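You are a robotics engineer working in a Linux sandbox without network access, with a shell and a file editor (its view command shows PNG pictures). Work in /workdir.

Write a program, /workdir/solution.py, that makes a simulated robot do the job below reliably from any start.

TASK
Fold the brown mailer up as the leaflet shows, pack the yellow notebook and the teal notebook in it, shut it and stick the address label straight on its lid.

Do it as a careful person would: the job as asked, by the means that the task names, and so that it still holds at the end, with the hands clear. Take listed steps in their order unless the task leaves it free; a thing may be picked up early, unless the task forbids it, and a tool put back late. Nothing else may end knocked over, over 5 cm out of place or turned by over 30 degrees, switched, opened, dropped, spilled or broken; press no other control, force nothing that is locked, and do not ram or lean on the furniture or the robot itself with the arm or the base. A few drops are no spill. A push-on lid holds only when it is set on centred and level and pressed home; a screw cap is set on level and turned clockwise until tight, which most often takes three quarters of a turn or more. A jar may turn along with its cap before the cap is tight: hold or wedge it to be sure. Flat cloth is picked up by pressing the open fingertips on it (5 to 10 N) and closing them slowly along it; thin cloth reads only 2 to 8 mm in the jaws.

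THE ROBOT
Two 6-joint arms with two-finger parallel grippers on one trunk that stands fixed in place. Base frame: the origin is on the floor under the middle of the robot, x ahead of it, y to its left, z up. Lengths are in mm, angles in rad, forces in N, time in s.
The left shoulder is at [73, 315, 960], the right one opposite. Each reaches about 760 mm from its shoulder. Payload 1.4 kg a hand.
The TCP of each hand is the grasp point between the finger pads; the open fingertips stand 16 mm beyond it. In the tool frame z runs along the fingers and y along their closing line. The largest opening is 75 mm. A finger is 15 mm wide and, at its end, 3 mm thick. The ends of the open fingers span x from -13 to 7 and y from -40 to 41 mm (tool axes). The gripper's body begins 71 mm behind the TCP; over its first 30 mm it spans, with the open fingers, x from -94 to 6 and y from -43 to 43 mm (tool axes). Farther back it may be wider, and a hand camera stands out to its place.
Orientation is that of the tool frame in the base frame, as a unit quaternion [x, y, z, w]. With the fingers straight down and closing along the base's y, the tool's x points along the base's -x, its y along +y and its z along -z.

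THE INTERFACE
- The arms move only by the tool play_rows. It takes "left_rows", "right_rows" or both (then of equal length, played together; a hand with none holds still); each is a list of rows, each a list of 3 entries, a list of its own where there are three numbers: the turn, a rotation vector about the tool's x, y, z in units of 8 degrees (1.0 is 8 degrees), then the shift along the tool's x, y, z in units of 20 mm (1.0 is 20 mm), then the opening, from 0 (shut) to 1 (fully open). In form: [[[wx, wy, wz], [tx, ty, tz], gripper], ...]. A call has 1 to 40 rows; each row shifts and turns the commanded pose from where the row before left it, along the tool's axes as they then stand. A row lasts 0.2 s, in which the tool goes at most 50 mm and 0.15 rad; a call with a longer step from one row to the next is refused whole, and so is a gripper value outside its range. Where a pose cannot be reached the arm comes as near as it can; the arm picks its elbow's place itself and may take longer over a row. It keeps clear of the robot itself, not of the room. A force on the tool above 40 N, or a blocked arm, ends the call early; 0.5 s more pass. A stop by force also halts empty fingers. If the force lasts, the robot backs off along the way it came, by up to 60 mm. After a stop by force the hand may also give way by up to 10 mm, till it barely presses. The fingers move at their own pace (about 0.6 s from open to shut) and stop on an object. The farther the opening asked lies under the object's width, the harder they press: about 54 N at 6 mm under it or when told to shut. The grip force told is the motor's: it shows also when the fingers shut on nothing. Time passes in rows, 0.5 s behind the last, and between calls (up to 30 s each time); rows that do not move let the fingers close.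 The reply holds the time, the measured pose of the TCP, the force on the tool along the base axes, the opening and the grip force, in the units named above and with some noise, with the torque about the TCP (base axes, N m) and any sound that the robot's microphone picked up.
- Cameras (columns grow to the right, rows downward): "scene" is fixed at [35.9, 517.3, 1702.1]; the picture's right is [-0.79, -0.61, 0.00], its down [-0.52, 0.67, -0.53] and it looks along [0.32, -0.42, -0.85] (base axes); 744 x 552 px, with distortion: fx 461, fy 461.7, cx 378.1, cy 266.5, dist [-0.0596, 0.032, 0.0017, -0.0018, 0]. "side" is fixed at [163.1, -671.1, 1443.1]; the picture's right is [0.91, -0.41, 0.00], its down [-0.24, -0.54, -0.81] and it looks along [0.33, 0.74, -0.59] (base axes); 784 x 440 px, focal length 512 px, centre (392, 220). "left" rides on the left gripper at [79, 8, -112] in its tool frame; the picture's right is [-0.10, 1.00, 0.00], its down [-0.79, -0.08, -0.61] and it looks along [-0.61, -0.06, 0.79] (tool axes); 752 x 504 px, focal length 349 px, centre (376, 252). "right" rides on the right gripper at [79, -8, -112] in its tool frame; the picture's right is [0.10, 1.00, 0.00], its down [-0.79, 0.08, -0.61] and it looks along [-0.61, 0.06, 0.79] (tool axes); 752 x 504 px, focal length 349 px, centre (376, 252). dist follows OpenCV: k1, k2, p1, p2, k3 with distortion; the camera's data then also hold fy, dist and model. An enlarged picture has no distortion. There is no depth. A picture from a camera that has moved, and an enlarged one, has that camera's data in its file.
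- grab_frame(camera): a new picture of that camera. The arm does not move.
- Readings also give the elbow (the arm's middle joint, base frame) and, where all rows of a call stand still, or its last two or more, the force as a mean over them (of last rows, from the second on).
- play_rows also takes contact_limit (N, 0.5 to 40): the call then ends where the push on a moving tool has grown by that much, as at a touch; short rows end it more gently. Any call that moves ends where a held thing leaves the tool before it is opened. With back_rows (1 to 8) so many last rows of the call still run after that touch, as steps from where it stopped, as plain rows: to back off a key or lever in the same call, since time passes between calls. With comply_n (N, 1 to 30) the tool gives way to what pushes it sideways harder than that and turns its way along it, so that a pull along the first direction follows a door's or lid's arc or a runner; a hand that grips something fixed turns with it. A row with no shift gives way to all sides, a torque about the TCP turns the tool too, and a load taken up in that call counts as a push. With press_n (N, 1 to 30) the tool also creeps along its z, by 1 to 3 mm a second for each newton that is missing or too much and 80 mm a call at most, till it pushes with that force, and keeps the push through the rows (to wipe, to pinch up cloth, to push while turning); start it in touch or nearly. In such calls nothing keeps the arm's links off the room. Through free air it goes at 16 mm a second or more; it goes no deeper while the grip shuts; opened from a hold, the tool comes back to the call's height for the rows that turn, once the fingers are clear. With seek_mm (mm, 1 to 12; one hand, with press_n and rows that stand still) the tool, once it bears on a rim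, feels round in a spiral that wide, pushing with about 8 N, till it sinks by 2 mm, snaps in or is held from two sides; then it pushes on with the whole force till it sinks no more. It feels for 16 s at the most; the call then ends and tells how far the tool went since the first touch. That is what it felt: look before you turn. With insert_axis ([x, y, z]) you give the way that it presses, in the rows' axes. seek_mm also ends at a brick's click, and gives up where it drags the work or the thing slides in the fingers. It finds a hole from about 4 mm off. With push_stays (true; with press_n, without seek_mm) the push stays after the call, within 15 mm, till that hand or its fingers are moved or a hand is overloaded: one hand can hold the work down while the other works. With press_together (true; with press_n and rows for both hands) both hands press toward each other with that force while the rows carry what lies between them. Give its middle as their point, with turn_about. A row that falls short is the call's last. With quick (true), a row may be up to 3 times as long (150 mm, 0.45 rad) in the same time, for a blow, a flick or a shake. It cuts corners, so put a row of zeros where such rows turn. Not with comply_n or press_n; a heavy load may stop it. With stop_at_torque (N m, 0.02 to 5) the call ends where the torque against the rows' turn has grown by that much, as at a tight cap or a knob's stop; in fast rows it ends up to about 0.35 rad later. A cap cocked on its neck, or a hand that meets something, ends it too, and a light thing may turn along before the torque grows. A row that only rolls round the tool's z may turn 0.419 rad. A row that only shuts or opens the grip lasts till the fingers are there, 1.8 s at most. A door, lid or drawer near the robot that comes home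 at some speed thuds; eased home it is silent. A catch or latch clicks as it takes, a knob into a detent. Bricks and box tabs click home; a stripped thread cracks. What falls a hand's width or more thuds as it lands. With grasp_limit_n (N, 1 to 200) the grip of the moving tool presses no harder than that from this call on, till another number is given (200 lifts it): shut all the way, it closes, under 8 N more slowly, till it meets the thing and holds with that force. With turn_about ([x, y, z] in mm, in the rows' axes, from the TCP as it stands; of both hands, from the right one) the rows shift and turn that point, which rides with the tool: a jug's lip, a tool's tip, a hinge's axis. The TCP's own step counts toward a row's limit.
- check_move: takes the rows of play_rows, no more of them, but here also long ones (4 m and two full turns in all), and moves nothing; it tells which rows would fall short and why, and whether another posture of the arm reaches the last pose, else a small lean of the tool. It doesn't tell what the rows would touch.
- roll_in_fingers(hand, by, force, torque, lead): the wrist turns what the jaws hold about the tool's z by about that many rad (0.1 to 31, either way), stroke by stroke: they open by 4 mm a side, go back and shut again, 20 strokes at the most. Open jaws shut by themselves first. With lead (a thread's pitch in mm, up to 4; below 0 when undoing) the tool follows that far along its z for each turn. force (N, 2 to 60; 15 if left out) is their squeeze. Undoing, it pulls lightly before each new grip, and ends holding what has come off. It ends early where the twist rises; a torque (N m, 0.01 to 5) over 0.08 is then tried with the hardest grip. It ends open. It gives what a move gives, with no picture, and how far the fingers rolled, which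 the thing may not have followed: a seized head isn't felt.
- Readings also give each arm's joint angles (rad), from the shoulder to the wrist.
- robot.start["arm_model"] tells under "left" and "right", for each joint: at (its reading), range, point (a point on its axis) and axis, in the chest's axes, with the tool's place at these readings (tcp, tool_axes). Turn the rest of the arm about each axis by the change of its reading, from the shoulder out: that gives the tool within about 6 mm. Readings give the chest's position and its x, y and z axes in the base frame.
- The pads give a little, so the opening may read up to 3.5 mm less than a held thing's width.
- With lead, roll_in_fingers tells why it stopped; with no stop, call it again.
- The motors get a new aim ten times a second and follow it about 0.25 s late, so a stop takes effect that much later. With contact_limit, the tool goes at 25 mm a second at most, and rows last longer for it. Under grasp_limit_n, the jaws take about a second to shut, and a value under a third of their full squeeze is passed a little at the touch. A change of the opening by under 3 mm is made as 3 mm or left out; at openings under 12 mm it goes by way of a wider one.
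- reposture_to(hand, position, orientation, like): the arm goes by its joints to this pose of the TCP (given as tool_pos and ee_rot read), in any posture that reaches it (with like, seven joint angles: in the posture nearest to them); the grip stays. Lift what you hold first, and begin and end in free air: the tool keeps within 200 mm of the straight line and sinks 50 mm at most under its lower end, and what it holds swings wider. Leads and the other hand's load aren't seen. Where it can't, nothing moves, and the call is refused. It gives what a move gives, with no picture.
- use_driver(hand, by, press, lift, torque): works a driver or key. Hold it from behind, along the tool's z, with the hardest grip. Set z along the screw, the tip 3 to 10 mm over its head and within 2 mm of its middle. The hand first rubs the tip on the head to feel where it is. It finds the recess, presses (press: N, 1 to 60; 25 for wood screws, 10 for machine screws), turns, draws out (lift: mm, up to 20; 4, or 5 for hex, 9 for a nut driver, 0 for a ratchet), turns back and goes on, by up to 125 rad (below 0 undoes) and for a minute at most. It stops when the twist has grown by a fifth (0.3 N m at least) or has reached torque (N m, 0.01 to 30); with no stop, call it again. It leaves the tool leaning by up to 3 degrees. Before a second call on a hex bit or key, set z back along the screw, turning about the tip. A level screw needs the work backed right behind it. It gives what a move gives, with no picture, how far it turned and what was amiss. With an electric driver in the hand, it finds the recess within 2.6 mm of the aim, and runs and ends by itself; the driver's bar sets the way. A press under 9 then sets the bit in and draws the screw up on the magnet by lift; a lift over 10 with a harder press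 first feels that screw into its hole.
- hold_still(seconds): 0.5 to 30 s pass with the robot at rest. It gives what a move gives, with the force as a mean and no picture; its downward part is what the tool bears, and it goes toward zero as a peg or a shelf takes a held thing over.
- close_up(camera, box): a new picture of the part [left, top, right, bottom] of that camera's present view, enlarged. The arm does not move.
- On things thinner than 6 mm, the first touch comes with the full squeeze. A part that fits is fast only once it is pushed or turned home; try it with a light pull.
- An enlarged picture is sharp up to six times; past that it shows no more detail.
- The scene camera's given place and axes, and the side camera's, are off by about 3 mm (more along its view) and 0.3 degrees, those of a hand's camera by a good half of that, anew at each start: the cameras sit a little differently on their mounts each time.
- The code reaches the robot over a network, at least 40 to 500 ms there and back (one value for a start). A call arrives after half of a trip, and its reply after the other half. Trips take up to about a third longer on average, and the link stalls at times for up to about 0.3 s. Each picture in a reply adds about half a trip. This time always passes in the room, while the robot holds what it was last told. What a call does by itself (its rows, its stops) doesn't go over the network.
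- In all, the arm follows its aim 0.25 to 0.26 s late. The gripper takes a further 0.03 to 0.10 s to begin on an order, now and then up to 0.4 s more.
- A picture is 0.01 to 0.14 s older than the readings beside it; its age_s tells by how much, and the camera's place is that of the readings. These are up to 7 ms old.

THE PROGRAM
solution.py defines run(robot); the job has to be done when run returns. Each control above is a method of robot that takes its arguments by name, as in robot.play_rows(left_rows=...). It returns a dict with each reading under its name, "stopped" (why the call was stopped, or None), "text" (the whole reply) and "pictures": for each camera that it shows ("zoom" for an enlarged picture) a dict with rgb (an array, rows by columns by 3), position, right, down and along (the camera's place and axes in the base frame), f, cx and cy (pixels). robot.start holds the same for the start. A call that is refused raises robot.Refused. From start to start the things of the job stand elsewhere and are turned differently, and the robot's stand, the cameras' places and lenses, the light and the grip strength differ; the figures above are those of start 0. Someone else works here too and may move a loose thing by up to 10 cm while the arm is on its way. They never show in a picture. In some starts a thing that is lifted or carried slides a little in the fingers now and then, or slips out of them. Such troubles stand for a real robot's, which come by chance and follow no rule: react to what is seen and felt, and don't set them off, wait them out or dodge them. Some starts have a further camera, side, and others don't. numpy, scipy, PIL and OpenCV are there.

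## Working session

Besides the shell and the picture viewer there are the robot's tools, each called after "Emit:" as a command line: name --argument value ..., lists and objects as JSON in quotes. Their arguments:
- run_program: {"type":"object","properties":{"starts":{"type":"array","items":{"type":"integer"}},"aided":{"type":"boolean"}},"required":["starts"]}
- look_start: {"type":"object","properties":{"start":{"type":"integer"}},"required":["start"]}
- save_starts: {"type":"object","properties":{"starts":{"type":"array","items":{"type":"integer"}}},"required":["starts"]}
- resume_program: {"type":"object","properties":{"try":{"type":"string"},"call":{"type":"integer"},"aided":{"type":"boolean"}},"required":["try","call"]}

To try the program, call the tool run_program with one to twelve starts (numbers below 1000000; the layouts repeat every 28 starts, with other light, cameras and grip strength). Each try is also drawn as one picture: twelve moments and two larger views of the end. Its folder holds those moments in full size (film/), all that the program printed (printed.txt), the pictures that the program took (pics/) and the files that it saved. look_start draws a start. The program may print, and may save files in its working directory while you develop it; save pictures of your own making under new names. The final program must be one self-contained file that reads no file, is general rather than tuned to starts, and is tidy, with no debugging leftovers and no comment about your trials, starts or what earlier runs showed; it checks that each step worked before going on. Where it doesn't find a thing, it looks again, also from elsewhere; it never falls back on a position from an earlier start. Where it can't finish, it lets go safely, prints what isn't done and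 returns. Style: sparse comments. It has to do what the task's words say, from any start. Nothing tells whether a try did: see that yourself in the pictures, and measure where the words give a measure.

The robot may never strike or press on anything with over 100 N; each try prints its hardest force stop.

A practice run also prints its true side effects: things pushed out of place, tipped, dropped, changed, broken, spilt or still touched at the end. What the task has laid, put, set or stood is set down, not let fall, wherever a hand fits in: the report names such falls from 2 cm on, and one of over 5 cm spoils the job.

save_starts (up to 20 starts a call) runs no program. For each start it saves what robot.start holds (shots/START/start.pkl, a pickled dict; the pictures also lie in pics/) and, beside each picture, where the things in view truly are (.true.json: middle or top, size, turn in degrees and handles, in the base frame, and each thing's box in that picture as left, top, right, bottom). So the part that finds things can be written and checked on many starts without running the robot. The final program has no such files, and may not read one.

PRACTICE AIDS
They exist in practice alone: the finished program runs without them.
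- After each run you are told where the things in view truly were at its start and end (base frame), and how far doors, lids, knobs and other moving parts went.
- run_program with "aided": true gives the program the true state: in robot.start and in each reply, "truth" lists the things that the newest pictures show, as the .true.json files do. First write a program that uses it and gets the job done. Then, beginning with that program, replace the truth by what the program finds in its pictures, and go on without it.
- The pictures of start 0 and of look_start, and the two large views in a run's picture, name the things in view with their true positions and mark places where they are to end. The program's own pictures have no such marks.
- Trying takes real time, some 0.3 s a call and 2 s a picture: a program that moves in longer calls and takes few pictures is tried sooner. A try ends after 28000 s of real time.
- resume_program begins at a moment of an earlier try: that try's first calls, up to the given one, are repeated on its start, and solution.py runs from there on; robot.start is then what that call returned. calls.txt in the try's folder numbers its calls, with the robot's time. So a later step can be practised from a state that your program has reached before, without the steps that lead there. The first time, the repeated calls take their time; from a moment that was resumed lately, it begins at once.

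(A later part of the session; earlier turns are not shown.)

```bash
cd /workdir && cat arm.py solid.py plan.py
```

```text
class Arm(Chain):
    """An arm with a model of how its true pose differs from its readings."""
    MASS = np.array([0, 1.47, 0.98, 0.47, 0.4, 0.65])
    CENTRES = np.array([[0, 0, 0], [20, 0, 132], [142, 0, 318], [285, 0, 270], [265, 0, 240], [262, 0, 175.]])
    FLEX = np.radians([0, 0.07, 0.08, 0.38, 0.9, 0])
    PLAY = np.radians([0.135, 0.02, 0, 0, 0, 0.035])
    STIFF = np.array([80, 80, 80, 10, 10, 10.])
    DRAG = np.radians([0.17, 0.35, 0.25, 0.15, 0.2, 0.22])
    SIGMA = np.r_[np.radians([1.2, 1, 1, 2.5, 2.5, 2.5, 1.2, 1.2, 0.01]), 6, 6, 4, np.radians([0.15] * 3), 2, 2, 2]

    def __init__(self, hand, reading):
        super().__init__(hand)
        self.hand = hand
        self.errors = np.zeros(18)
        self.way = np.zeros(6)
        self.q = None
        self.update(reading)
        self.cmd, self.grip, self.push, self.lead = self.read.copy(), 1.0, np.zeros(3), np.zeros(6)
        self.goal, self.load = None, []
        s = self.s
        self.mount = pose(aim([-0.6087, -0.0609 * s, 0.7911], [-0.0995 * s, 0.995, 0]), [79.1, 7.9 * s, -112.5])

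    def update(self, reading):
        h = self.hand
        q = np.delete(reading[h + '_joint angles'], 2)
        self.read = self.fk(q)
        self.width, self.force = reading[h + '_gripper_width'], np.array(reading[h + '_wrist_force'])
        if self.q is not None:
            self.way = np.clip(self.way + (q - self.q) / 0.003, -1, 1)
        self.q = q

    def sag(self, q):
        links = np.array(self.links(q))
        R, t = links[:, :3, :3], links[:, :3, 3]
        at = np.einsum('nij,nj->ni', R, self.points) + t
        centres = np.einsum('nij,nj->ni', R, self.base + self.CENTRES) + t
        mass = np.cumsum(self.MASS[::-1])[::-1]
        moment = np.cumsum((centres * self.MASS[:, None])[::-1], 0)[::-1] - mass[:, None] * at
        return self.FLEX * 9.81e-3 * (np.cross(moment, -Z) * np.einsum('nij,nj->ni', R, self.axes)).sum(1)

    def stand(self, errors):
        return nudge(pose(None, self.base), errors[6:12]) @ pose(None, -self.base)

    def loaded(self):
        return self.q + self.sag(self.q) - self.PLAY * self.way

    def true(self, q=None, errors=None):
        """The tool's true pose for loaded joint angles (the present ones if none are given)."""
        e = self.errors if errors is None else errors
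        return self.stand(e) @ self.fk((self.loaded() if q is None else q) + e[:6])

    def camera(self, q=None, errors=None):
        return nudge(self.true(q, errors) @ self.mount, (self.errors if errors is None else errors)[12:])

    def joints_for(self, T):
        q = self.ik(inv(self.stand(self.errors)) @ T)[0] - self.errors[:6]
        return q - self.sag(q)

    def command(self, q, push, lead):
        """The pose to command so that the joints come to q while the fingertips push with a force."""
        q = q + self.DRAG * lead
        if push.any():
            links = self.links(q)
            tip = apply(links[-1] @ self.tool, TIP)
            torque = [np.cross(T[:3, :3] @ a, tip - apply(T, p)) @ push / 1000 for T, a, p in zip(links, self.axes, self.points)]
            q = q + (1 / self.STIFF + self.FLEX) * torque
        return self.fk(q)

    def slack(self, T):
        T = inv(self.stand(self.errors)) @ T
        q, over = self.ik(T)
        q = q - self.errors[:6]
        return min(np.min(q - self.LO), np.min(self.HI - q), q[2] - 0.55, -over / 100 + 0.5)


class Rig:
    """Moves both arms along paths of true poses."""

    def __init__(self, robot):
        self.robot, self.reply = robot, robot.start
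        self.arms = {h: Arm(h, robot.start) for h in HANDS}

    def __getitem__(self, hand):
        return self.arms[hand]

    def send(self, aims, **options):
        """aims: per hand, one (commanded pose, opening) for each row."""
        n = len(next(iter(aims.values())))
        for i in range(0, n, 40):
            rows = {}
            for h, seq in aims.items():
                arm, rows[h + '_rows'] = self[h], []
                for T, g in seq[i:i + 40]:
                    D = inv(arm.cmd) @ T
                    rows[h + '_rows'].append([(rotvec(D[:3, :3]) / np.radians(8)).tolist(), (D[:3, 3] / 20).tolist(), float(g)])
                    arm.cmd, arm.grip = T, g
            self.take(self.robot.play_rows(**rows, **options))
            if self.reply['stopped']:
                for h in aims:
                    self[h].cmd = self[h].read.copy()
                return False
        return True

    def take(self, reply):
        self.reply = reply
        for arm in self.arms.values():
            arm.update(reply)

    def drive(self, plans, rest=0, **options):
        """plans: per hand, one (joint angles, opening, push) for each row."""
        aims = {}
        for h, plan in plans.items():
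            arm, aims[h] = self[h], []
            before = arm.q
            for q, opening, push in plan:
                arm.lead = np.clip(arm.lead + (q - before) / 0.003, -1, 1)
                aims[h].append((arm.command(q, push, arm.lead), opening))
                before, arm.push = q, push
            aims[h] += aims[h][-1:] * rest
        done = self.send(aims, **options)
        if not done:
            for h in plans:
                self[h].goal, self[h].push = None, np.zeros(3)
        return done

    def follow(self, paths, step=12.0, turn=0.1, rest=0, **options):
        """paths: per hand, equally many stations (true pose[, opening[, push]]); the way between them is straight."""
        now = {h: (self[h].true() if self[h].goal is None else self[h].goal, self[h].grip, self[h].push) for h in paths}
        plans = {h: [] for h in paths}
        for stations in zip(*paths.values()):
            goal = {}
            for h, s in zip(paths, stations):
                s = (s if isinstance(s, tuple) else (s,)) + (None, None)
                goal[h] = tuple(old if new is None else np.asarray(new, float) for old, new in zip(now[h], s))
            n = 1
            for h in paths:
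                D = inv(now[h][0]) @ goal[h][0]
                n = max(n, np.linalg.norm(D[:3, 3]) / step, np.linalg.norm(rotvec(D[:3, :3])) / turn,
                        np.linalg.norm(goal[h][2] - now[h][2]) / 4)
            n = int(np.ceil(n - 1e-3))
            for h in paths:
                (A, ga, fa), (B, gb, fb) = now[h], goal[h]
                plans[h] += [(self[h].joints_for(blend(A, B, s)), ga + (gb - ga) * s, fa + (fb - fa) * s) for s in np.arange(1, n + 1) / n]
            now = goal
        for h in paths:
            self[h].goal = now[h][0]
        return self.drive(plans, rest, **options)

    def go(self, hand, *stations, **options):
        return self.follow({hand: stations}, **options)

    def swing(self, goals, rest=0):
        """Through free air by the joints; goals: per hand, (true pose, opening)."""
        ends = {h: (self[h].ik(self[h].cmd)[0], self[h].joints_for(T)) for h, (T, _) in goals.items()}
        n = 1
        for h, (a, b) in ends.items():
            self[h].goal = goals[h][0]
            way = [self[h].fk(a + (b - a) * s) for s in np.linspace(0, 1, 9)]
            for A, B in zip(way, way[1:]):
                D = inv(A) @ B
                n = max(n, int(np.ceil(8 * max(np.linalg.norm(D[:3, 3]) / 34, np.linalg.norm(rotvec(D[:3, :3])) / 0.125))))
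        return self.drive({h: [(a + (b - a) * k / n, goals[h][1], np.zeros(3)) for k in range(1, n + 1)] for h, (a, b) in ends.items()}, rest)

    def jaws(self, hand, opening, **options):
        return self.send({hand: [(self[hand].cmd, opening)]}, **options)


class Solid:
    """A convex body: its faces, and points along its edges."""

    def __init__(self, corners, step=9.0):
        corners = np.asarray(corners, float)
        hull = ConvexHull(corners)
        self.corners = corners[hull.vertices]
        self.faces = np.unique(np.round(hull.equations, 4), axis=0)
        points = [self.corners]
        for i, (tri, near) in enumerate(zip(hull.simplices, hull.neighbors)):
            for k, j in enumerate(near):
                if j > i and hull.equations[i, :3] @ hull.equations[j, :3] < 0.999:
                    a, b = corners[np.delete(tri, k)]
                    points.append(np.linspace(a, b, int(np.linalg.norm(b - a) / step) + 2)[1:-1])
        self.points = np.vstack(points)
        self.centre = (corners.min(0) + corners.max(0)) / 2
        self.radius = np.linalg.norm(corners - self.centre, axis=1).max()

    def distance(self, P):
        return (P @ self.faces[:, :3].T + self.faces[:, 3]).max(-1)


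def block(xs, ys, zs, step=14.0):
    return Solid([(x, y, z) for x in xs for y in ys for z in zs], step)


def drum(a, b, r):
    a, b = np.array(a, float), np.array(b, float)
    u = unit(np.cross(b - a, [0.3, 0.5, 0.8]))
    v = np.cross(unit(b - a), u)
    return Solid([p + r * (u * np.cos(t) + v * np.sin(t)) for p in (a, b) for t in np.arange(10) * np.pi / 5], 25)


def _finger(s):
    cuts = [(16, -6, 3.0), (-12, -31, 6.5), (-45, -64, 20.5), (-56, -93, 23.5), (-70, -93, 23.5)]
    return [Solid([(x, s * y, z) for z, x0, t in pair for x in (x0, 6.5) for y in (0, t)], 5 + 3 * i)
            for i, pair in enumerate(zip(cuts, cuts[1:]))]


FINGERS = {s: _finger(s) for s in (1, -1)}
PALM = [block((-94, 6.5), (-43, 43), (-92, -64)), drum((-44, 0, -92), (-44, 0, -200), 31), block((-94, -70), (-15, 15), (-111, -92))]
CAMERA = {s: [block((70, 101), (8 * s - 13, 8 * s + 13), (-139, -106)), block((-16, 72), (8 * s - 6, 8 * s + 6), (-131, -119))] for s in (1, -1)}
WRIST = [drum((280, 0, 250), (358, 0, 250), 36), drum((265, -38, 324), (265, 38, 324), 36), block((265, 345), (-32, 32), (260, 345), 25)]
FOREARM = block((10, 250), (-32, 32), (285, 358), 25)
UPPER_ARM = [block((-15, 55), (-35, 35), (0, 264), 40), drum((20, -52, 264), (20, 52, 264), 45), drum((20, -55, 0), (20, 55, 0), 60)]


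def hand_solids(arm, T, opening, q=None, whole=False):
    """The hand at true pose T, with its wrist and forearm, as (solid, pose) pairs."""
    parts = [(f, T @ pose(None, [0, s * 37.5 * opening, 0])) for s in (1, -1) for f in FINGERS[s]]
    parts += [(p, T) for p in PALM + CAMERA[arm.s]]
    links = arm.links(arm.ik(T)[0] if q is None else q)
    at = pose(None, arm.base)
    parts += [(w, links[3] @ at) for w in WRIST] + [(FOREARM, links[2] @ at)]
    return parts + [(u, links[1] @ at) for u in UPPER_ARM if whole]


def gap(first, second, far=40.0):
    """About the least distance between two sets of (solid, pose); far if it is more than that."""
    if not first or not second:
        return far
    ca, cb = (np.array([T[:3, :3] @ s.centre + T[:3, 3] for s, T in parts]) for parts in (first, second))
    apart = np.linalg.norm(ca[:, None] - cb, axis=2) - np.add.outer([s.radius for s, _ in first], [s.radius for s, _ in second])
    for k in np.argsort(apart, axis=None):
        i, j = divmod(k, len(second))
        if apart[i, j] >= far:
            break
        (a, A), (b, B) = first[i], second[j]
        D = inv(B) @ A
        far = min(far, b.distance(apply(D, a.points)).min(), a.distance(apply(inv(D), b.points)).min())
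    return far


def lowest(parts):
    return min((s.corners @ T[2, :3]).min() + T[2, 3] for s, T in parts)


CARD = {k: Solid([p + d * Z for p in v[3] for d in (-1.5, 1.5)], 6) for k, v in PANELS.items()}


def card_solids(B, angles, skip=()):
    return [(CARD[k], T) for k, T in panel_poses(B, angles).items() if k not in skip]


STAND = [(block((-100, 160), (-420, 420), (833, 893), 30), np.eye(4))]


TABLE = 760.0
RANDOM = np.random.default_rng(1)


class Stuck(Exception):
    pass


def other(hand):
    return HANDS[hand == 'left']


def optimise(score, lo, hi, tries=120, enough=np.inf):
    """Random search for the best score within bounds."""
    lo, hi = np.array(lo, float), np.array(hi, float)
    best = (score((lo + hi) / 2), (lo + hi) / 2)
    for k in range(2 * tries):
        if best[0] >= enough:
            break
        if k < tries:
            x = lo + (hi - lo) * RANDOM.random(len(lo))
        else:
            x = np.clip(best[1] + (hi - lo) * RANDOM.normal(size=len(lo)) * 0.15 * (2.1 - k / tries), lo, hi)
        best = max(best, (score(x), x), key=lambda pair: pair[0])
    return best


class Mover(Rig):
    """A rig that knows what stands around it and finds free ways."""

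    def __init__(self, robot):
        super().__init__(robot)
        self.things = {'stand': STAND}

    def body(self, hand, q=None, opening=None):
        arm = self[hand]
        q = arm.q if q is None else q
        q = q + arm.sag(q)
        T = arm.true(q)
        return hand_solids(arm, T, arm.grip if opening is None else opening, q + arm.errors[:6], True) + [(s, T @ P) for s, P in arm.load]

    def around(self, hand, skip=()):
        return [part for name, parts in self.things.items() if name not in skip for part in parts] + self.body(other(hand))

    def room(self, hand, q, opening, around, far=30.0):
        parts = self.body(hand, q, opening)
        moving = parts[:17] + parts[20:]
        return min(gap(moving, around, far), gap(parts[:13], parts[17:20], far), lowest(moving) - TABLE)

    def way_to(self, hand, T, opening, margin=14.0):
        """Joint angles along a free way from here to T, or None."""
        arm, around = self[hand], self.around(hand)
        ends = [arm.q, arm.joints_for(T)]
        near = [min(margin, self.room(hand, q, opening, around) - 1) for q in ends]
        reach = np.array([450, 400, 300, 200, 180, 100])

        def free(a, b):
            n = int(np.abs(b - a) @ reach / 22) + 1
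            for k in sorted(range(1, n + 1), key=lambda k: -(k & -k)):
                q = a + (b - a) * k / n
                need = min([margin] + [m + np.abs(q - e) @ reach / 12 for m, e in zip(near, ends)])
                if self.room(hand, q, opening, around, margin) < need:
                    return False
            return True

        if free(*ends):
            return ends
        trees = [[[q]] for q in ends]
        for k in range(700):
            mine, theirs = trees[k % 2], trees[1 - k % 2]
            way = mine[RANDOM.integers(len(mine))]
            lift = pose(None, (RANDOM.normal(size=3) * 0.5 + Z) * RANDOM.uniform(20, 150))
            q = arm.ik(lift @ arm.fk(way[-1]))[0] + RANDOM.normal(size=6) * RANDOM.choice([0, 20, 60]) / reach
            q = np.clip(q + (ends[1 - k % 2] - q) * RANDOM.random(6) * (k % 3 == 2), arm.LO + 0.1, arm.HI - 0.1)
            if q[2] < 0.45 or abs(arm.fk(q)[1, 3]) > 500 or not free(way[-1], q):
                continue
            mine.append(way + [q])
            for rest in sorted(theirs, key=lambda w: np.abs(w[-1] - q) @ reach)[:3]:
                if free(q, rest[-1]):
                    way = (mine[-1] + rest[::-1])[::-1 if k % 2 else 1]
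                    for i in range(len(way) - 2, 0, -1):
                        if free(way[i - 1], way[i + 1]):
                            del way[i]
                    return way

    def travel(self, hand, T, opening=None, rest=1, pace=1.0):
        arm = self[hand]
        opening = arm.grip if opening is None else opening
        way = self.way_to(hand, T, max(opening, arm.grip)) or self.way_to(hand, T, opening, 6.0)
        if way is None:
            raise Stuck(f'the {hand} hand finds no free way')
        plan = []
        for a, b in zip(way, way[1:]):
            poses = [arm.fk(a + (b - a) * s) for s in np.linspace(0, 1, 9)]
            steps = [inv(A) @ B for A, B in zip(poses, poses[1:])]
            n = int(8 / pace * max(max(np.linalg.norm(D[:3, 3]) / 34, np.linalg.norm(rotvec(D[:3, :3])) / 0.12) for D in steps)) + 1
            plan += [(a + (b - a) * min(k / n, 1), opening, np.zeros(3)) for k in range(1, n + 2)]
        arm.goal = T
        return self.drive({hand: plan}, max(rest - 1, 0))

    def park(self, hand):
        self.travel(hand, pose(aim([0.3, 0, -1], -X), [290, 370 * self[hand].s, 1010]))
```

```bash
cd /workdir && cat sight.py job.py
```

```text
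def plane(z, x=(-100, 1100), y=(-700, 700), mm=4.0):
    xs, ys = np.meshgrid(np.arange(*x, mm), np.arange(*y, mm))
    return np.stack([xs, ys, np.full(xs.shape, z)], -1)


def flat_pose(x, y, yaw):
    return pose(rot(Z * yaw), [x, y, TABLE + 1.5])


def yaw_of(T):
    return np.arctan2(T[1, 0], T[0, 0])


def find_flat_blank(views):
    """Rough pose of the flat blank, and how well it matches (1 is a perfect match in one view)."""
    grid, n = plane(TABLE), 82
    seen = sum(sample(np.where(v.hidden > 0, 0, 2.0 * v.card - 1), v.project(grid)) for v in views)
    best = (-np.inf, None)
    for yaw in np.radians(np.arange(0, 360, 3)):
        shape = np.zeros((2 * n + 1, 2 * n + 1), np.uint8)
        for *_, outline in PANELS.values():
            cv2.fillPoly(shape, [np.int32(((outline @ rot(Z * yaw).T)[:, :2] / 4 + n) * 16)], 1, shift=4)
        shape = 2 * shape.astype(np.float32) - cv2.dilate(shape, cv2.getStructuringElement(cv2.MORPH_ELLIPSE, (13, 13)))
        score = cv2.matchTemplate(seen, shape, cv2.TM_CCORR) / np.abs(shape).sum()
        i, j = np.unravel_index(score.argmax(), score.shape)
        if score[i, j] > best[0]:
            best = (score[i, j], flat_pose(*grid[i + n, j + n, :2], yaw))
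    return best


def across(view, P, along, out, T=None):
    """Picture positions of edge points, with the edges' normals there that point to the side of out."""
    uv = view.project(P, T)
    t = view.project(P + along, T) - uv
    n = np.c_[t[:, 1], -t[:, 0]] / np.maximum(np.linalg.norm(t, axis=1, keepdims=True), 1e-6)
    return uv, n * np.where(((view.project(P + out, T) - uv) * n).sum(1, keepdims=True) < 0, -1, 1)


def match_outline(view, B, T, reach):
    """The flat blank's outline in a view: model points, where they show, and the normals."""
    out = FLAT_OUT @ B[:3, :3].T
    uv, n = across(view, apply(B, FLAT), np.cross(Z, out), out, T)
    shift, ok = find_edges(view, view.warm, uv, n, reach, 5 if view.f[0] < 600 else 3)
    ok &= view.inside(uv, 3)
    return FLAT[ok], (uv + shift[:, None] * n)[ok], n[ok]


def align(view, B, reaches):
    """Matches the outline while the camera is let go where the picture says."""
    T = view.T
    for reach in reaches:
        P, seen, n = match = match_outline(view, B, T, reach)
        if len(P) < 30:
            return None
        miss = lambda d: ((view.project(apply(B, P), nudge(T, d)) - seen) * n).sum(1)
        d, _ = solve(miss, np.zeros(6), [1e-4] * 3 + [0.05] * 3, (np.zeros(6), [0.03] * 3 + [6] * 3), max(reach / 2, 1))
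        good = (np.abs(miss(d)) < 1.2).sum()
        T = nudge(T, d)
    return match if good > max(60, 0.7 * len(P)) else None


class Eyes:
    """Takes pictures with true camera poses, and learns those poses from the flat blank."""

    def __init__(self, rig):
        self.rig, self.robot = rig, rig.robot
        self.fixed = {c: View(p) for c, p in rig.robot.start['pictures'].items() if c not in HANDS}
        self.offsets = {c: np.eye(4) for c in self.fixed}

    def shoot(self, camera, around=None, size=260.0):
        """A new view; of a fixed camera enlarged about a point, if one is given."""
        rig = self.rig
        if around is not None and camera in self.fixed:
            whole = self.fixed[camera]
            T = self.offsets[camera] @ whole.T
            half = max(size * whole.f[0] / np.linalg.norm(around - T[:3, 3]), 45) * np.array([1, 0.8])
            uv = np.clip(whole.project(around, T), half, [whole.w, whole.h] - half)
            box = np.clip(np.r_[uv - half, uv + half], 0, [whole.w, whole.h] * 2)
            view = View(self.robot.close_up(camera=camera, box=[int(v) for v in box])['pictures']['zoom'], whole.gain)
        else:
            view = View(self.robot.grab_frame(camera=camera)['pictures'][camera])
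        view.camera, view.told = camera, view.T
        if camera in HANDS:
            view.q = rig[camera].loaded()
        self.place(view)
        view.parts = [part for h in HANDS for part in rig.body(h, opening=rig[h].width / 75)[:9 if h == camera else None]]
        view.hidden = view.cover(view.parts, 4)
        return view

    def place(self, view):
        view.T = self.rig[view.camera].camera(view.q) if view.camera in HANDS else self.offsets[view.camera] @ view.told

    def look_pose(self, hand, target, direction, distance, turn):
        """The tool pose from which the free part of the hand's picture shows the target."""
        R = aim(direction, [np.cos(turn), np.sin(turn), 0]) @ rot(Y * 0.33)
        return pose(R, target - unit(direction) * distance - R @ self.rig[hand].mount[:3, 3])

    def tour(self, hand, target, count):
        """Poses that show the target from postures as different as can be."""
        rig, arm, found = self.rig, self.rig[hand], []
        around = rig.around(hand)
        for _ in range(3000):
            way = np.r_[RANDOM.uniform(-0.9, 0.9, 2), -1]
            T = self.look_pose(hand, target + RANDOM.uniform(-40, 40, 3) * [1, 1, 0], way, RANDOM.uniform(270, 400), RANDOM.uniform(0, 2 * np.pi))
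            if len(found) < 70 and arm.slack(T) > 0.15 and rig.room(hand, arm.joints_for(T), 0, around) >= 25:
                found.append((arm.joints_for(T), T))
        chosen = [(arm.q, None)]
        for _ in range(min(count, len(found))):
            chosen.append(max(found, key=lambda f: min(np.linalg.norm((f[0] - c[0]) * [2, 2, 2, 1, 1, 0.7]) for c in chosen)))
        order, left = chosen[:1], chosen[1:]
        while left:
            order.append(left.pop(int(np.argmin([np.abs(c[0] - order[-1][0]).sum() for c in left]))))
        return [T for _, T in order[1:]]

    def fit_arm(self, hand, B, matches):
        arm = self.rig[hand]
        miss = lambda e: np.concatenate([((v.project(apply(B, P), arm.camera(v.q, e)) - seen) * n).sum(1) for v, (P, seen, n) in matches])
        for scale in (30, 6, 2):
            arm.errors, _ = solve(miss, arm.errors, arm.SIGMA * 1e-3, (np.zeros(18), arm.SIGMA), scale)

    def fit_all(self, B, matches):
        """Both arms' errors, the fixed cameras and the blank's pose together."""
        rig, cameras = self.rig, list(self.fixed)

        def unpack(x):
            moves = {c: nudge(self.fixed[c].T, x[39 + 6 * i:45 + 6 * i]) @ inv(self.fixed[c].T) for i, c in enumerate(cameras)}
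            return flat_pose(*x[36:39]), dict(zip(HANDS, (x[:18], x[18:36]))), moves

        def miss(x):
            B, errors, moves = unpack(x)
            at = lambda v: rig[v.camera].camera(v.q, errors[v.camera]) if v.camera in HANDS else moves[v.camera] @ v.told
            return np.concatenate([((v.project(apply(B, P), at(v)) - seen) * n).sum(1) for v, (P, seen, n) in matches])

        sigma = np.r_[Arm.SIGMA, Arm.SIGMA, 100, 100, 1, ([0.006] * 3 + [3, 3, 6]) * len(cameras)]
        mean = np.r_[np.zeros(36), B[:2, 3], yaw_of(B), np.zeros(6 * len(cameras))]
        x = np.r_[rig['left'].errors, rig['right'].errors, mean[36:]]
        for scale in (12, 3):
            x, _ = solve(miss, x, sigma * 1e-3, (mean, sigma), scale)
        B, errors, self.offsets = unpack(x)
        for h in HANDS:
            rig[h].errors, rig[h].goal = errors[h], None
        return B, np.median(np.abs(miss(x)))

    def calibrate(self):
        """Returns the blank's pose and the views taken."""
        rig = self.rig
        rig.things['unseen'] = [(block((200, 900), (-600, 600), (700, 865), 40), np.eye(4)), (block((620, 900), (-600, 600), (700, 1020), 40), np.eye(4))]
        for h in HANDS:
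            rig.park(h)
        views = [self.shoot(c) for c in (*self.fixed, *HANDS)]
        score, B = find_flat_blank(views)
        if score < 0.5:
            raise Stuck('the flat mailer is not in sight')
        middle, matches = apply(B, [0, 50, 0]), []
        for c in self.fixed:
            views.append(self.shoot(c, middle, 310))
            matches.append((views[-1], align(views[-1], B, (24, 16, 10, 6, 4, 3))))
        for h in HANDS:
            mine = []
            for T in self.tour(h, middle, 9):
                rig.travel(h, T, 0, rest=3)
                views.append(self.shoot(h))
                match = align(views[-1], B, (40, 30, 20, 12, 8, 5, 3, 2)[2 * (len(mine) > 2):])
                if match:
                    mine.append((views[-1], match))
                    self.fit_arm(h, B, mine)
                print('cal', h, match and len(match[0]))  #DEV
            if len(mine) < 4:
                raise Stuck(f'the {h} camera does not show the mailer well enough')
            matches += mine
            rig.park(h)
        B, miss = self.fit_all(B, [m for m in matches if m[1]])
        for view in views:
            self.place(view)
        B, miss = self.fit_all(B, [(v, match_outline(v, B, v.T, 3)) for v in views])
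        print('cal', B[:2, 3], np.degrees(yaw_of(B)), miss)  #DEV
        for view in views:
            self.place(view)
        del rig.things['unseen']
        return B, views


def at(R, p, tip=TIP):
    """The tool pose with orientation R that has a point of the tool at p."""
    return pose(R, np.asarray(p, float) - R @ np.asarray(tip, float))


def up(height):
    return pose(None, height * Z)


def tool(toward, lean, camera):
    """Fingers leaning from straight down toward a bearing, the camera at another bearing (degrees)."""
    a, t, c = np.radians([toward, lean, camera])
    return rot(t * np.array([np.sin(a), -np.cos(a), 0])) @ aim(-Z, [np.cos(c), np.sin(c), 0])


def standing(R, p, opening=0.0, tip=TIP):
    """Like at, with the lowest point of the fingers at the height of p."""
    T = at(R, p, tip)
    return up(p[2] - lowest([(f, T @ pose(None, [0, s * 37.5 * opening, 0])) for s in (1, -1) for f in FINGERS[s]])) @ T


def mirrored(T, side):
    """A tool pose in the blank's frame, or its mirror image across the blank's middle line."""
    return np.diag([side, 1., 1, 1]) @ T @ np.diag([1., side, 1, 1])


def radial(angle):
    """Along a flap folded by an angle about the x axis, and square to it in the way it folds."""
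    c, s = np.cos(np.radians(angle)), np.sin(np.radians(angle))
    return np.array([0, c, s]), np.array([0, -s, c])


def bearing(angle, inward, forward):
    along, square = radial(angle)
    return forward * square - inward * along


def pusher(angle, length, depth, lean, camera=0, x=0.0):
    """Shut fingers behind such a flap, reaching in under its edge by depth."""
    along, square = radial(angle)
    gape = np.radians(max(0, 83 - lean - angle))
    p = x * X + (length - depth * np.cos(gape)) * along - (1.5 + depth * np.sin(gape)) * square
    R = tool(-90, lean, camera)
    T = at(R, p, [0, -2.5 * np.sign(R[1, 1]), 16])
    return up(max(0, -1.5 - lowest([(FINGERS[s][0], T) for s in (1, -1)]))) @ T


class Job:
    def __init__(self, robot):
        self.rig = Mover(robot)
        self.eyes = Eyes(self.rig)
        self.B, self.angles = None, dict.fromkeys(list(PANELS)[1:], 0.0)

    def update(self):
        self.rig.things['mailer'] = card_solids(self.B, self.angles)

    def calibrate(self):
        self.B, views = self.eyes.calibrate()
        self.update()

    def look(self):
        self.fake_look()

    def put(self, hand, T, opening, force, height=30):
        self.rig.travel(hand, up(height) @ T, opening)
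        self.rig.go(hand, (up(4) @ T, opening, 0 * Z), (T, opening, -force * Z), step=10)

    def lift(self, *hands, height=35):
        now = {h: self.rig[h].true() for h in hands}
        self.rig.follow({h: [(T, None, 0 * Z), up(height) @ T] for h, T in now.items()}, step=15)

    def drag(self, way, force):
        """Slides the mailer along as much of a way (poses of its floor) as one stroke allows."""
        rig, options = self.rig, []
        for hand in HANDS:
            for x, y, camera in np.ndindex(3, 6, 12):
                T = standing(tool(0, 0, 30 * camera), [50 * x - 50, 40 * y - 30, 1.5], 1.0)
                slack = []
                for B in way:
                    slack.append(min(rig[hand].slack(B @ T), ((B @ T)[0, 3] - self.edge - 45) / 100))
                    if slack[-1] < 0.1:
                        break
                n = int(np.sum(np.array(slack) >= 0.1))
                if n > 1:
                    options.append((n + min(*slack[:n], 0.4) - np.hypot(50 * x - 50, 40 * y - 80) / 400, n, hand, T))
        for _, n, hand, T in sorted(options, key=lambda o: -o[0]):
            around = rig.around(hand, ['mailer'])
            if all(rig.room(hand, rig[hand].joints_for(up(1) @ B @ T), 1, around) > 3 for B in way[:n]):
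                break
        else:
            raise Stuck('no hand reaches the mailer')
        self.put(hand, way[0] @ T, 1, force)
        stations = []
        for A, B in zip(way, way[1:n]):
            move = (B @ T - A @ T)[:3, 3]
            turn = 37 * abs(wrap(yaw_of(B) - yaw_of(A)))
            stations.append((B @ T, 1, force * (0.45 * move / np.hypot(np.linalg.norm(move), turn) - Z)))
        rig.go(hand, *stations, step=16, turn=0.12, rest=1)
        self.note('dragged', hand)  #DEV
        self.lift(hand)
        self.B = way[n - 1]
        self.update()
        return hand

    def move_to(self, x, y, yaw, force=10):
        self.edge = 270
        goal = flat_pose(x, y, np.radians(yaw))
        self.rig.park(self.drag([blend(self.B, goal, s) for s in np.linspace(0, 1, 8)], force))
        self.look()

    def frame(self):
        """The hands on the lid's side and the front's, and a function that places tool poses given for the lid on the right."""
        side = 1 if self.B[0, 0] < 0 else -1
        return HANDS[side > 0], HANDS[side < 0], lambda T: self.B @ mirrored(T, side)

    def stations(self, frame, path):
        return [(frame(T), 0, (frame(pose(None, f)) - frame(np.eye(4)))[:3, 3]) for T, f in path]

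    def flick_lid(self, top=38):
        rig, (L, F, place) = self.rig, self.frame()
        frame = lambda T: place(pose(None, 62.5 * Y) @ T)
        self.put(F, place(standing(tool(90, 12, 0), [0, -20, 1.5])), 0, 14)
        path = [(pusher(a, 212.5, 0, np.interp(a, [0, 30], [0, 15])), bearing(a, 4, 1.0 * (a > 0)) - 2 * Z * (a == 0)) for a in (0, 4, 10, 18, 28, top)]
        self.put(L, frame(pose(None, 5 * Y) @ path[0][0]), 0, 1)
        rig.go(L, *self.stations(frame, path[:1]), step=3)
        self.note('push', L, F)
        rig.go(L, *self.stations(frame, path[1:]), step=40)
        self.note('lift', L)
        T = rig[L].true()
        away = self.B[:3, 1]
        rig.go(L, (pose(None, 70 * away) @ T, 0, 0 * Z), pose(None, 70 * away + 30 * Z) @ T, step=25)
        self.lift(F)
        self.look()

    def fold_front(self):
        rig, (L, F, place) = self.rig, self.frame()
        beta = np.radians(self.angles['back'])
        R3 = self.B[:3, :3]
        frame = lambda T: place(pose(rot(Z * np.pi), [30, -62.5, 0]) @ T)
        press = lambda z: place(standing(tool(-90, 15, 0), [0, 62.5 + 70, z]))
        rig.travel(L, press(70 * np.tan(beta) + 25), 0)
        rig.go(L, press(6), (press(1.5), 0, -2 * Z), step=8)
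        self.note('seesaw', L); self.snap((0, -60, 20), 160)
        lean = 38
        first = pusher(12, 48, 11, lean, 180)
        rig.travel(F, frame(pose(None, [0, 25, 25]) @ first), 0)
        rig.go(F, frame(pose(None, [0, 25, 0]) @ first), frame(first), step=10)
        self.note('under', F); self.snap((0, -60, 20), 160)
        hold = place(standing(tool(-90, 25, 0), [30, 5, 1.5]))
        rig.go(L, (press(20), 0, 0 * Z), press(70 * np.tan(beta) + 15), up(45) @ hold, up(15) @ hold, (hold, 0, -18 * Z), step=10)
        self.note('held', L, F); self.snap((0, -60, 20), 160)
        for angles in ((20, 30, 45), (60, 75, 90), (105, 120, 135), (150, 160, 168)):
            path = [(pusher(a, 48, 11, np.interp(a, [45, 120], [lean, 25]), 180), bearing(a, 0.5, 5)) for a in angles]
            rig.go(F, *self.stations(frame, path), step=8)
            self.note(f'at {angles[-1]}', F); self.snap((0, -60, 20), 160, ['side'])
        path = [(pusher(a, 48, 11, 25, 180), 0 * Z) for a in (150, 120, 90, 70)]
        rig.go(F, *self.stations(frame, path), step=15)
        self.lift(F, L, height=60)
        self.look()
```

```bash
cd /workdir && cat dev.py mk.py off.py st.py n.sh show.py ut.py; ls runs | tail -30
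```

```text
import pickle, time, io, base64, zlib, traceback
_out=[]
def print(*a): _out.append(' '.join(str(x) for x in a))
class Log:
    def __init__(s,robot):
        s.r=robot; s.start=robot.start; s.Refused=robot.Refused; s.n=0; s.truth={}; s.fresh=set(); s.log=[('start',{},s.strip(robot.start))]
    def strip(s,r):
        s.fresh={t['name'] for t in r.get('truth',[])}
        for t in r.get('truth',[]): s.truth[t['name']]=t
        d={k:v for k,v in r.items() if k!='pictures'}
        d['pictures']={c:{k:v for k,v in p.items() if k!='rgb'} for c,p in r.get('pictures',{}).items()}
        return d
    def __getattr__(s,n):
        f=getattr(s.r,n)
        def g(**k):
            r=f(**k); s.n+=1; s.log.append((n,k,s.strip(r))); return r
        return g
def freeze(obj):
    class P(pickle.Pickler):
        def persistent_id(s,o):
            if isinstance(o,Log): return 'robot'
            if isinstance(o,type) and globals().get(o.__name__) is o and o is not Rot: return 'c'+o.__name__
            if isinstance(o,np.ndarray) and o.size>150000: return 'big'
    b=io.BytesIO(); P(b,4).dump(obj); return zlib.compress(b.getvalue())
def thaw(data,robot):
    class U(pickle.Unpickler):
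        def persistent_load(s,p): return robot if p=='robot' else None if p=='big' else globals()[p[1:]]
    return U(io.BytesIO(zlib.decompress(data))).load()
SHORT={'front wall':'front','back wall':'back','lid':'lid','tuck flap':'tuck'}
for _s,_t in (('right','R'),('left','L')):
    SHORT.update({_s+' '+a:b+_t for a,b in (('front ear','fear'),('back ear','bear'),('outer wall','outer'),('wall top','top'),('inner wall','inner'),('lid wing','wing'))})
def true_state(truth,fresh=None):
    m=truth['brown mailer']; A={}; P=[[0,0,0]]; Q=[m['centre']]
    for k,t in truth.items():
        if k[13:] in SHORT: A[SHORT[k[13:]]]=t['now']
    for k,t in truth.items():
        n=SHORT.get(k[13:])
        if n and PANELS[n][0]=='floor' and (fresh is None or k in fresh): P.append(PANELS[n][1]); Q.append(t['pivot'])
    P,Q=np.array(P,float),np.array(Q,float); y0=np.radians(m['yaw'])
    x,_=solve(lambda x:(apply(flat_pose(*x),P)-Q)[:,:2].ravel(),[*m['centre'][:2],y0],[.1,.1,.001],(np.r_[m['centre'][:2],y0],[9,9,.015]),scale=1)
    return flat_pose(*x),A
def felt(a):
    links=a.links(a.q); tip=apply(links[-1]@a.tool,TIP)
    J=np.array([np.cross(T[:3,:3]@ax,tip-apply(T,p))/1000 for T,ax,p in zip(links,a.axes,a.points)])
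    tau=a.STIFF*(a.ik(a.cmd)[0]-a.q-a.DRAG*a.way); w=1/(a.STIFF*a.DRAG)
    return np.linalg.lstsq(J*w[:,None],tau*w,rcond=None)[0]
class Dev(Job):
    G=np.eye(4); nshot=0
    def note(s,tag,*hands):
        r=s.rig.robot; rep=s.rig.reply; t=f"{tag} #{r.n} t={rep['t']:.0f}"
        if 'brown mailer' in r.truth:
            B,A=true_state(r.truth,r.fresh); B=s.G@B; m=r.truth['brown mailer']
            t+=f" B=({B[0,3]:.1f},{B[1,3]:.1f},{np.degrees(yaw_of(B)):.1f}"+(f" z{m['centre'][2]:.0f} t{m['tilt']}" if m['tilt'] or m['centre'][2]>762 else '')+") "
            old=s.__dict__.setdefault('said',{})
            t+=' '.join(f'{k}={v:.0f}' for k,v in A.items() if abs(v-old.get(k,0))>.9); old.update({k:v for k,v in A.items() if abs(v-old.get(k,0))>.9})
        for h in hands:
            a=s.rig[h]; R=s.B[:3,:3]
            e=(apply(a.true(),TIP)-apply(a.goal,TIP))@R if a.goal is not None else None
            t+=f" |{h[0]} e={e} F={felt(a)@R} w={a.width:.0f}"
        if rep['stopped']: t+=' STOP '+str(rep['stopped'])
        t+=' '.join(l for l in rep['text'].split('\n') if 'sound' in l or 'click' in l)
        print(t)
    def snap(s,p=(0,30,30),size=260,cams=('scene','side')):
        for c in cams:
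            if c in s.eyes.fixed or c in HANDS: s.eyes.shoot(c,apply(s.B,p),size)
    def fake_look(s):
        s.snap(size=330); r=s.rig.robot
        B,A=true_state(r.truth,r.fresh); s.B=s.G@B; s.angles.update(A); s.update()
    def fake_survey(s):
        r=s.rig.robot; s.snap(size=600); T=r.truth; s.G=s.B@inv(true_state(T)[0])
        f=lambda t:s.G@pose(rot(Z*np.radians(t['yaw'])),t['centre'])
        if 'sample holder' in T: s.rig.things['holder']=[(block((-52,52),(-60,60),(-16,17)),f(T['sample holder'])),(block((-35,35),(-73,73),(-8,86)),f(T['sample holder']))]
        if 'address label' in T: s.rig.things['feeder']=[(block((-60,60),(-45,100),(-75,1)),f(T['address label']))]
        s.update()
_shoot=Eyes.shoot
def shoot(eyes,camera,*a,**k):
    v=_shoot(eyes,camera,*a,**k); r=eyes.robot
    SHOTS.append(dict(n=r.n,camera=camera,T=v.T,gain=v.gain,q={h:(eyes.rig[h].q,eyes.rig[h].width,eyes.rig[h].errors) for h in HANDS},truth=dict(r.truth),fresh=r.fresh))
    return v
SHOTS=[]; Eyes.shoot=shoot
def run(robot):
    robot=Log(robot); job=None
    try:
        if STATE:
            job,robot.n,robot.truth,done=thaw(base64.b64decode(STATE),robot); job.rig.take(robot.start); robot.strip(robot.start)
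        else: job,done=Dev(robot),[]
        for step in STEPS[STEPS.index(done[-1])+1 if done else 0:]:
            print('==',step); t=time.time(); eval('job.'+step+('' if '(' in step else '()')); done.append(step)
            job.rig.take(robot.hold_still(seconds=.5)); job.note(f'done {time.time()-t:.0f}s')
            open(f'ck_{len(done)}_{robot.n}.pkl','wb').write(freeze((job,robot.n,robot.truth,done)))
    except Exception: print(traceback.format_exc()[-900:])
    finally:
        pickle.dump(robot.log,open('log.pkl','wb')); pickle.dump((SHOTS,job and job.G),open('shots.pkl','wb')); open('notes.txt','w').write('\n'.join(_out)+'\n')
"""mk.py steps.py [run# [start] ck#]  -> solution.py"""
import sys,glob,base64
SRC='core model vis arm solid plan sight job'.split()
def source(steps,ck=None):
    st=base64.b64encode(open(ck,'rb').read()).decode() if ck else ''
    return ''.join(open(f'/workdir/{f}.py').read() for f in SRC+['dev'])+open(steps).read()+f'\nSTATE={st!r}\n'
def find(args):
    if not args: return None
    run=f'runs/{int(args[0]):03d}_'+(f'start{args[1]}' if len(args)>2 else '*')
    return glob.glob(f'{run}/ck_{args[-1]}_*.pkl')[0]
if __name__=='__main__':
    ck=find(sys.argv[2:]); open('solution.py','w').write(source(sys.argv[1],ck))
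    if ck: print('try',ck.split('/')[1],'call',ck[:-4].split('_')[-1])
"""off.py steps.py [run# [start] ck#] : dry run from a checkpoint"""
import sys,os,pickle,glob,json,mk,builtins
ck=mk.find(sys.argv[2:]) if __name__=='__main__' else None
exec(mk.source(sys.argv[1] if __name__=='__main__' else 'st.py',ck)); print=builtins.print
class Fake:
    Refused=Exception
    def __init__(s,start): s.start=start; s.r=dict(start,stopped=None,text=''); s.r.pop('truth',None); s.T={}
    def play_rows(s,**k):
        r=s.r=dict(s.r)
        for h in HANDS:
            T=s.T.setdefault(h,Chain(h).fk(np.delete(r[h+'_joint angles'],2)))
            for w,t,g in k.get(h+'_rows',[]):
                if np.linalg.norm(t)*20>50.01 or np.linalg.norm(w)*np.radians(8)>.1501: print('  !! ROW TOO LONG',h)
                T=T@pose(rot(np.radians(8)*np.array(w)),20*np.array(t)); r[h+'_gripper_width']=75*g
            s.T[h]=T; r[h+'_joint angles']=np.insert(PL[h][0] if h in PL else Chain(h).ik(T)[0],2,0)
        r['t']+=.7+.2*len(k.get('left_rows') or k.get('right_rows')); return r
    def hold_still(s,**k): return s.r
PL={}; WORST={}
_drive=Rig.drive
def drive(rig,plans,*a,**k):
    for h in HANDS: PL.setdefault(h,(rig[h].q,rig[h].grip))
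    for i in range(len(next(iter(plans.values())))):
        for h in plans: PL[h]=plans[h][i][:2]
        S={h:rig.body(h,*PL[h]) for h in HANDS}
        v={'hands':(gap(S['left'],S['right']),10)}
        for h in plans:
            v.update({f'{h} {n}':(gap(S[h][:17],p),10) for n,p in rig.things.items() if n!='mailer'})
            v.update({h+' table':(lowest(S[h])-760,-.5),h+' slack':(100*rig[h].slack(rig[h].true(PL[h][0]+rig[h].sag(PL[h][0]))),8)})
        for n,(x,lim) in v.items():
            if x<lim: WORST[n]=round(float(min(x,WORST.get(n,99))),1)
    return _drive(rig,plans,*a,**k)
Rig.drive=drive
def note(s,tag,*h):
    if WORST: print(tag,'!!',WORST); WORST.clear()
Dev.note=note; Dev.snap=lambda *a,**k:None; Dev.look=Dev.fake_look=lambda s,*a,**k:s.update()
def revive(ck):
    d=os.path.dirname(ck); n=int(ck[:-4].split('_')[-1]); L=pickle.load(open(d+'/log.pkl','rb'))
    robot=Log(Fake(L[0][2])); job,_,robot.truth,done=thaw(open(ck,'rb').read(),robot); robot.r.__init__(job.rig.reply); PL.clear()
    robot.r.T={h:job.rig[h].cmd for h in HANDS}
    return job,done
if __name__=='__main__':
    job,done=revive(ck)
    for step in STEPS[STEPS.index(done[-1])+1:]:
        t=time.time(); eval('job.'+step+('' if '(' in step else '()')); job.note('end'); print('==',step,f"{time.time()-t:.1f}s cpu, t={job.rig.reply['t']:.0f}")
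STEPS=['calibrate','fake_survey','move_to(410,-20,180)','move_to(395,-80,183,5)','x1']
def x1(s):
    rig=s.rig
    def now():
        r=rig.robot; B,A=true_state(r.truth,r.fresh); s.B=s.G@B; s.angles.update(A); s.update(); return A
    L,F,place=s.frame(); R3=s.B[:3,:3]
    s.put(L, place(standing(tool(-90, 25, 0), [40, -5, 1.5])), 0, 25); now()
    for x,g,lean,down,N in ((40,0,0,2,9),(40,0,0,5,11),(40,0,-6,5,11),(40,0,8,5,11),(40,1,0,2,9),(40,1,0,5,11),(55,0,0,2,9),(55,0,0,5,11),(25,0,0,2,9),(25,0,0,5,11)):
        frame=lambda T:place(pose(rot(Z*np.pi),[x,-62.5,0])@T); Rf=frame(np.eye(4))[:3,:3]
        if g: continue
        path=[(pusher(a,48,0,lean,180),bearing(a,N,a/2)-down*Z*(a==0)) for a in (0,5,10)]
        s.put(F,frame(pose(None,5*Y)@path[0][0]),0,1 if down==2 else 3,height=15); a=rig[F]
        tip=lambda:apply(inv(frame(np.eye(4)))@a.true(),TIP)[1:]
        out=[tip(),(felt(a)@Rf)[1:]]
        rig.go(F,*s.stations(frame,path[:1]),step=3); out+=['push',tip(),(felt(a)@Rf)[1:],round(np.degrees(np.arcsin(-(a.true()[:3,2]@Rf)[1])),1)]
        rig.go(F,*s.stations(frame,path[1:]),step=4); out+=['lift',tip(),(felt(a)@Rf)[1:],now()['front']]
        print(x,lean,down,N,*out)
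        rig.go(F,(up(10)@frame(pose(None,5*Y)@path[0][0]),0,0*Z),step=8); now()
Dev.x1=x1
cat $(ls -d /workdir/runs/* | tail -1)/notes.txt
import sys,glob,cv2,numpy as np
from ut import grid
run=sorted(glob.glob('/workdir/runs/%s*'%(sys.argv[1] if sys.argv[1]!='l' else '')))[-1]
fs=[f for f in sorted(glob.glob(run+'/pics/*.png')) if '/000_' not in f]
if len(sys.argv)>2: fs=eval('fs['+sys.argv[2]+']') if ':' in sys.argv[2] else [fs[int(i)] for i in sys.argv[2].split(',')]
c=int(sys.argv[3]) if len(sys.argv)>3 else 3
W=int(sys.argv[4]) if len(sys.argv)>4 else 560
ims=[]
for f in fs:
    im=cv2.imread(f); im=(255*(im/255)**.75).astype(np.uint8); k=min(W/im.shape[1],W*.74/im.shape[0]); im=cv2.resize(im,None,fx=k,fy=k,interpolation=cv2.INTER_AREA)
    o=np.zeros((int(W*.74)+1,W+1,3),np.uint8); o[:im.shape[0],:im.shape[1]]=im; cv2.putText(o,f.split('/')[-1][:-4],(5,18),0,.6,(0,0,255),2); ims.append(o)
cv2.imwrite('/workdir/v/a.jpg',grid(ims,c)); print(run,len(fs))
import json,glob,pickle,numpy as np,cv2
np.set_printoptions(precision=1,suppress=True,linewidth=200)
def loadpic(path):
    p=json.load(open(path[:-4]+'.json'))
    p={k:(np.array(v,float) if isinstance(v,list) else v) for k,v in p.items()}
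    p['rgb']=cv2.imread(path)[:,:,::-1].copy()
    return p
def start(n): return pickle.load(open(f'/workdir/shots/{n}/start.pkl','rb'))
def truth(n):
    th={}
    for f in glob.glob(f'/workdir/shots/{n}/pics/*.true.json'):
        for t in json.load(open(f))['things']: th[t['name']]=t
    return th
def project(p,X):
    X=np.asarray(X,float)-p['position']
    z=X@p['along']; x=X@p['right']/z; y=X@p['down']/z
    if 'dist' in p:
        k1,k2,p1,p2,k3=p['dist']; r2=x*x+y*y; g=1+k1*r2+k2*r2*r2+k3*r2**3
        x,y=x*g+2*p1*x*y+p2*(r2+2*x*x), y*g+p1*(r2+2*y*y)+2*p2*x*y
    uv=np.stack([p['f']*x+p['cx'],p.get('fy',p['f'])*y+p['cy']],-1)
    uv[z<=0]=-1e4
    return uv
def ortho(p,o,ex,ey,w,h):
    u,v=np.meshgrid(np.arange(w),np.arange(h))
    X=np.array(o)+u[...,None]*np.array(ex)+v[...,None]*np.array(ey)
    uv=project(p,X).astype(np.float32)
    return cv2.remap(p['rgb'],uv[...,0],uv[...,1],cv2.INTER_CUBIC)
def save(n,im): cv2.imwrite('/workdir/v/'+n,np.ascontiguousarray(im[:,:,::-1]))
def grid(ims,c):
    ims=list(ims)
    while len(ims)%c: ims.append(ims[0]*0)
    return np.vstack([np.hstack(ims[i:i+c]) for i in range(0,len(ims),c)])
def plot(xs,ys,cols=None,title='',size=(330,250),line=False):
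    im=np.full((size[1],size[0],3),255,np.uint8); xs=np.asarray(xs,float); ys=np.asarray(ys,float)
    x0,x1,y0,y1=xs.min(),xs.max()+1e-9,ys.min(),ys.max()+1e-9
    pts=np.c_[45+(xs-x0)/(x1-x0)*(size[0]-55),size[1]-25-(ys-y0)/(y1-y0)*(size[1]-50)].astype(int)
    for i,p in enumerate(pts): cv2.circle(im,p,3,(0,0,0) if cols is None else ((255,0,0) if cols[i]>0 else (0,0,255)),-1)
    if line: cv2.polylines(im,[pts],False,(100,100,100))
    for t,p in ((title,(60,14)),('%.2f'%y1,(0,28)),('%.2f'%y0,(0,size[1]-22)),('%.2f'%x0,(40,size[1]-5)),('%.2f'%x1,(size[0]-45,size[1]-5))): cv2.putText(im,t,p,0,.45,(0,0,0))
    return im
003_start0
004_start22
005_start22
006_start22
007_start22
008_start22
009_start22
010_start22
011_start22
012_start22
013_start22
014_start22
015_start22
016_start22
017_start22
018_start22
019_start22
020_start13
020_start2
020_start22
021_start2
022_start2
023_start2
024_start2
025_start2
026_start2
027_start2
```

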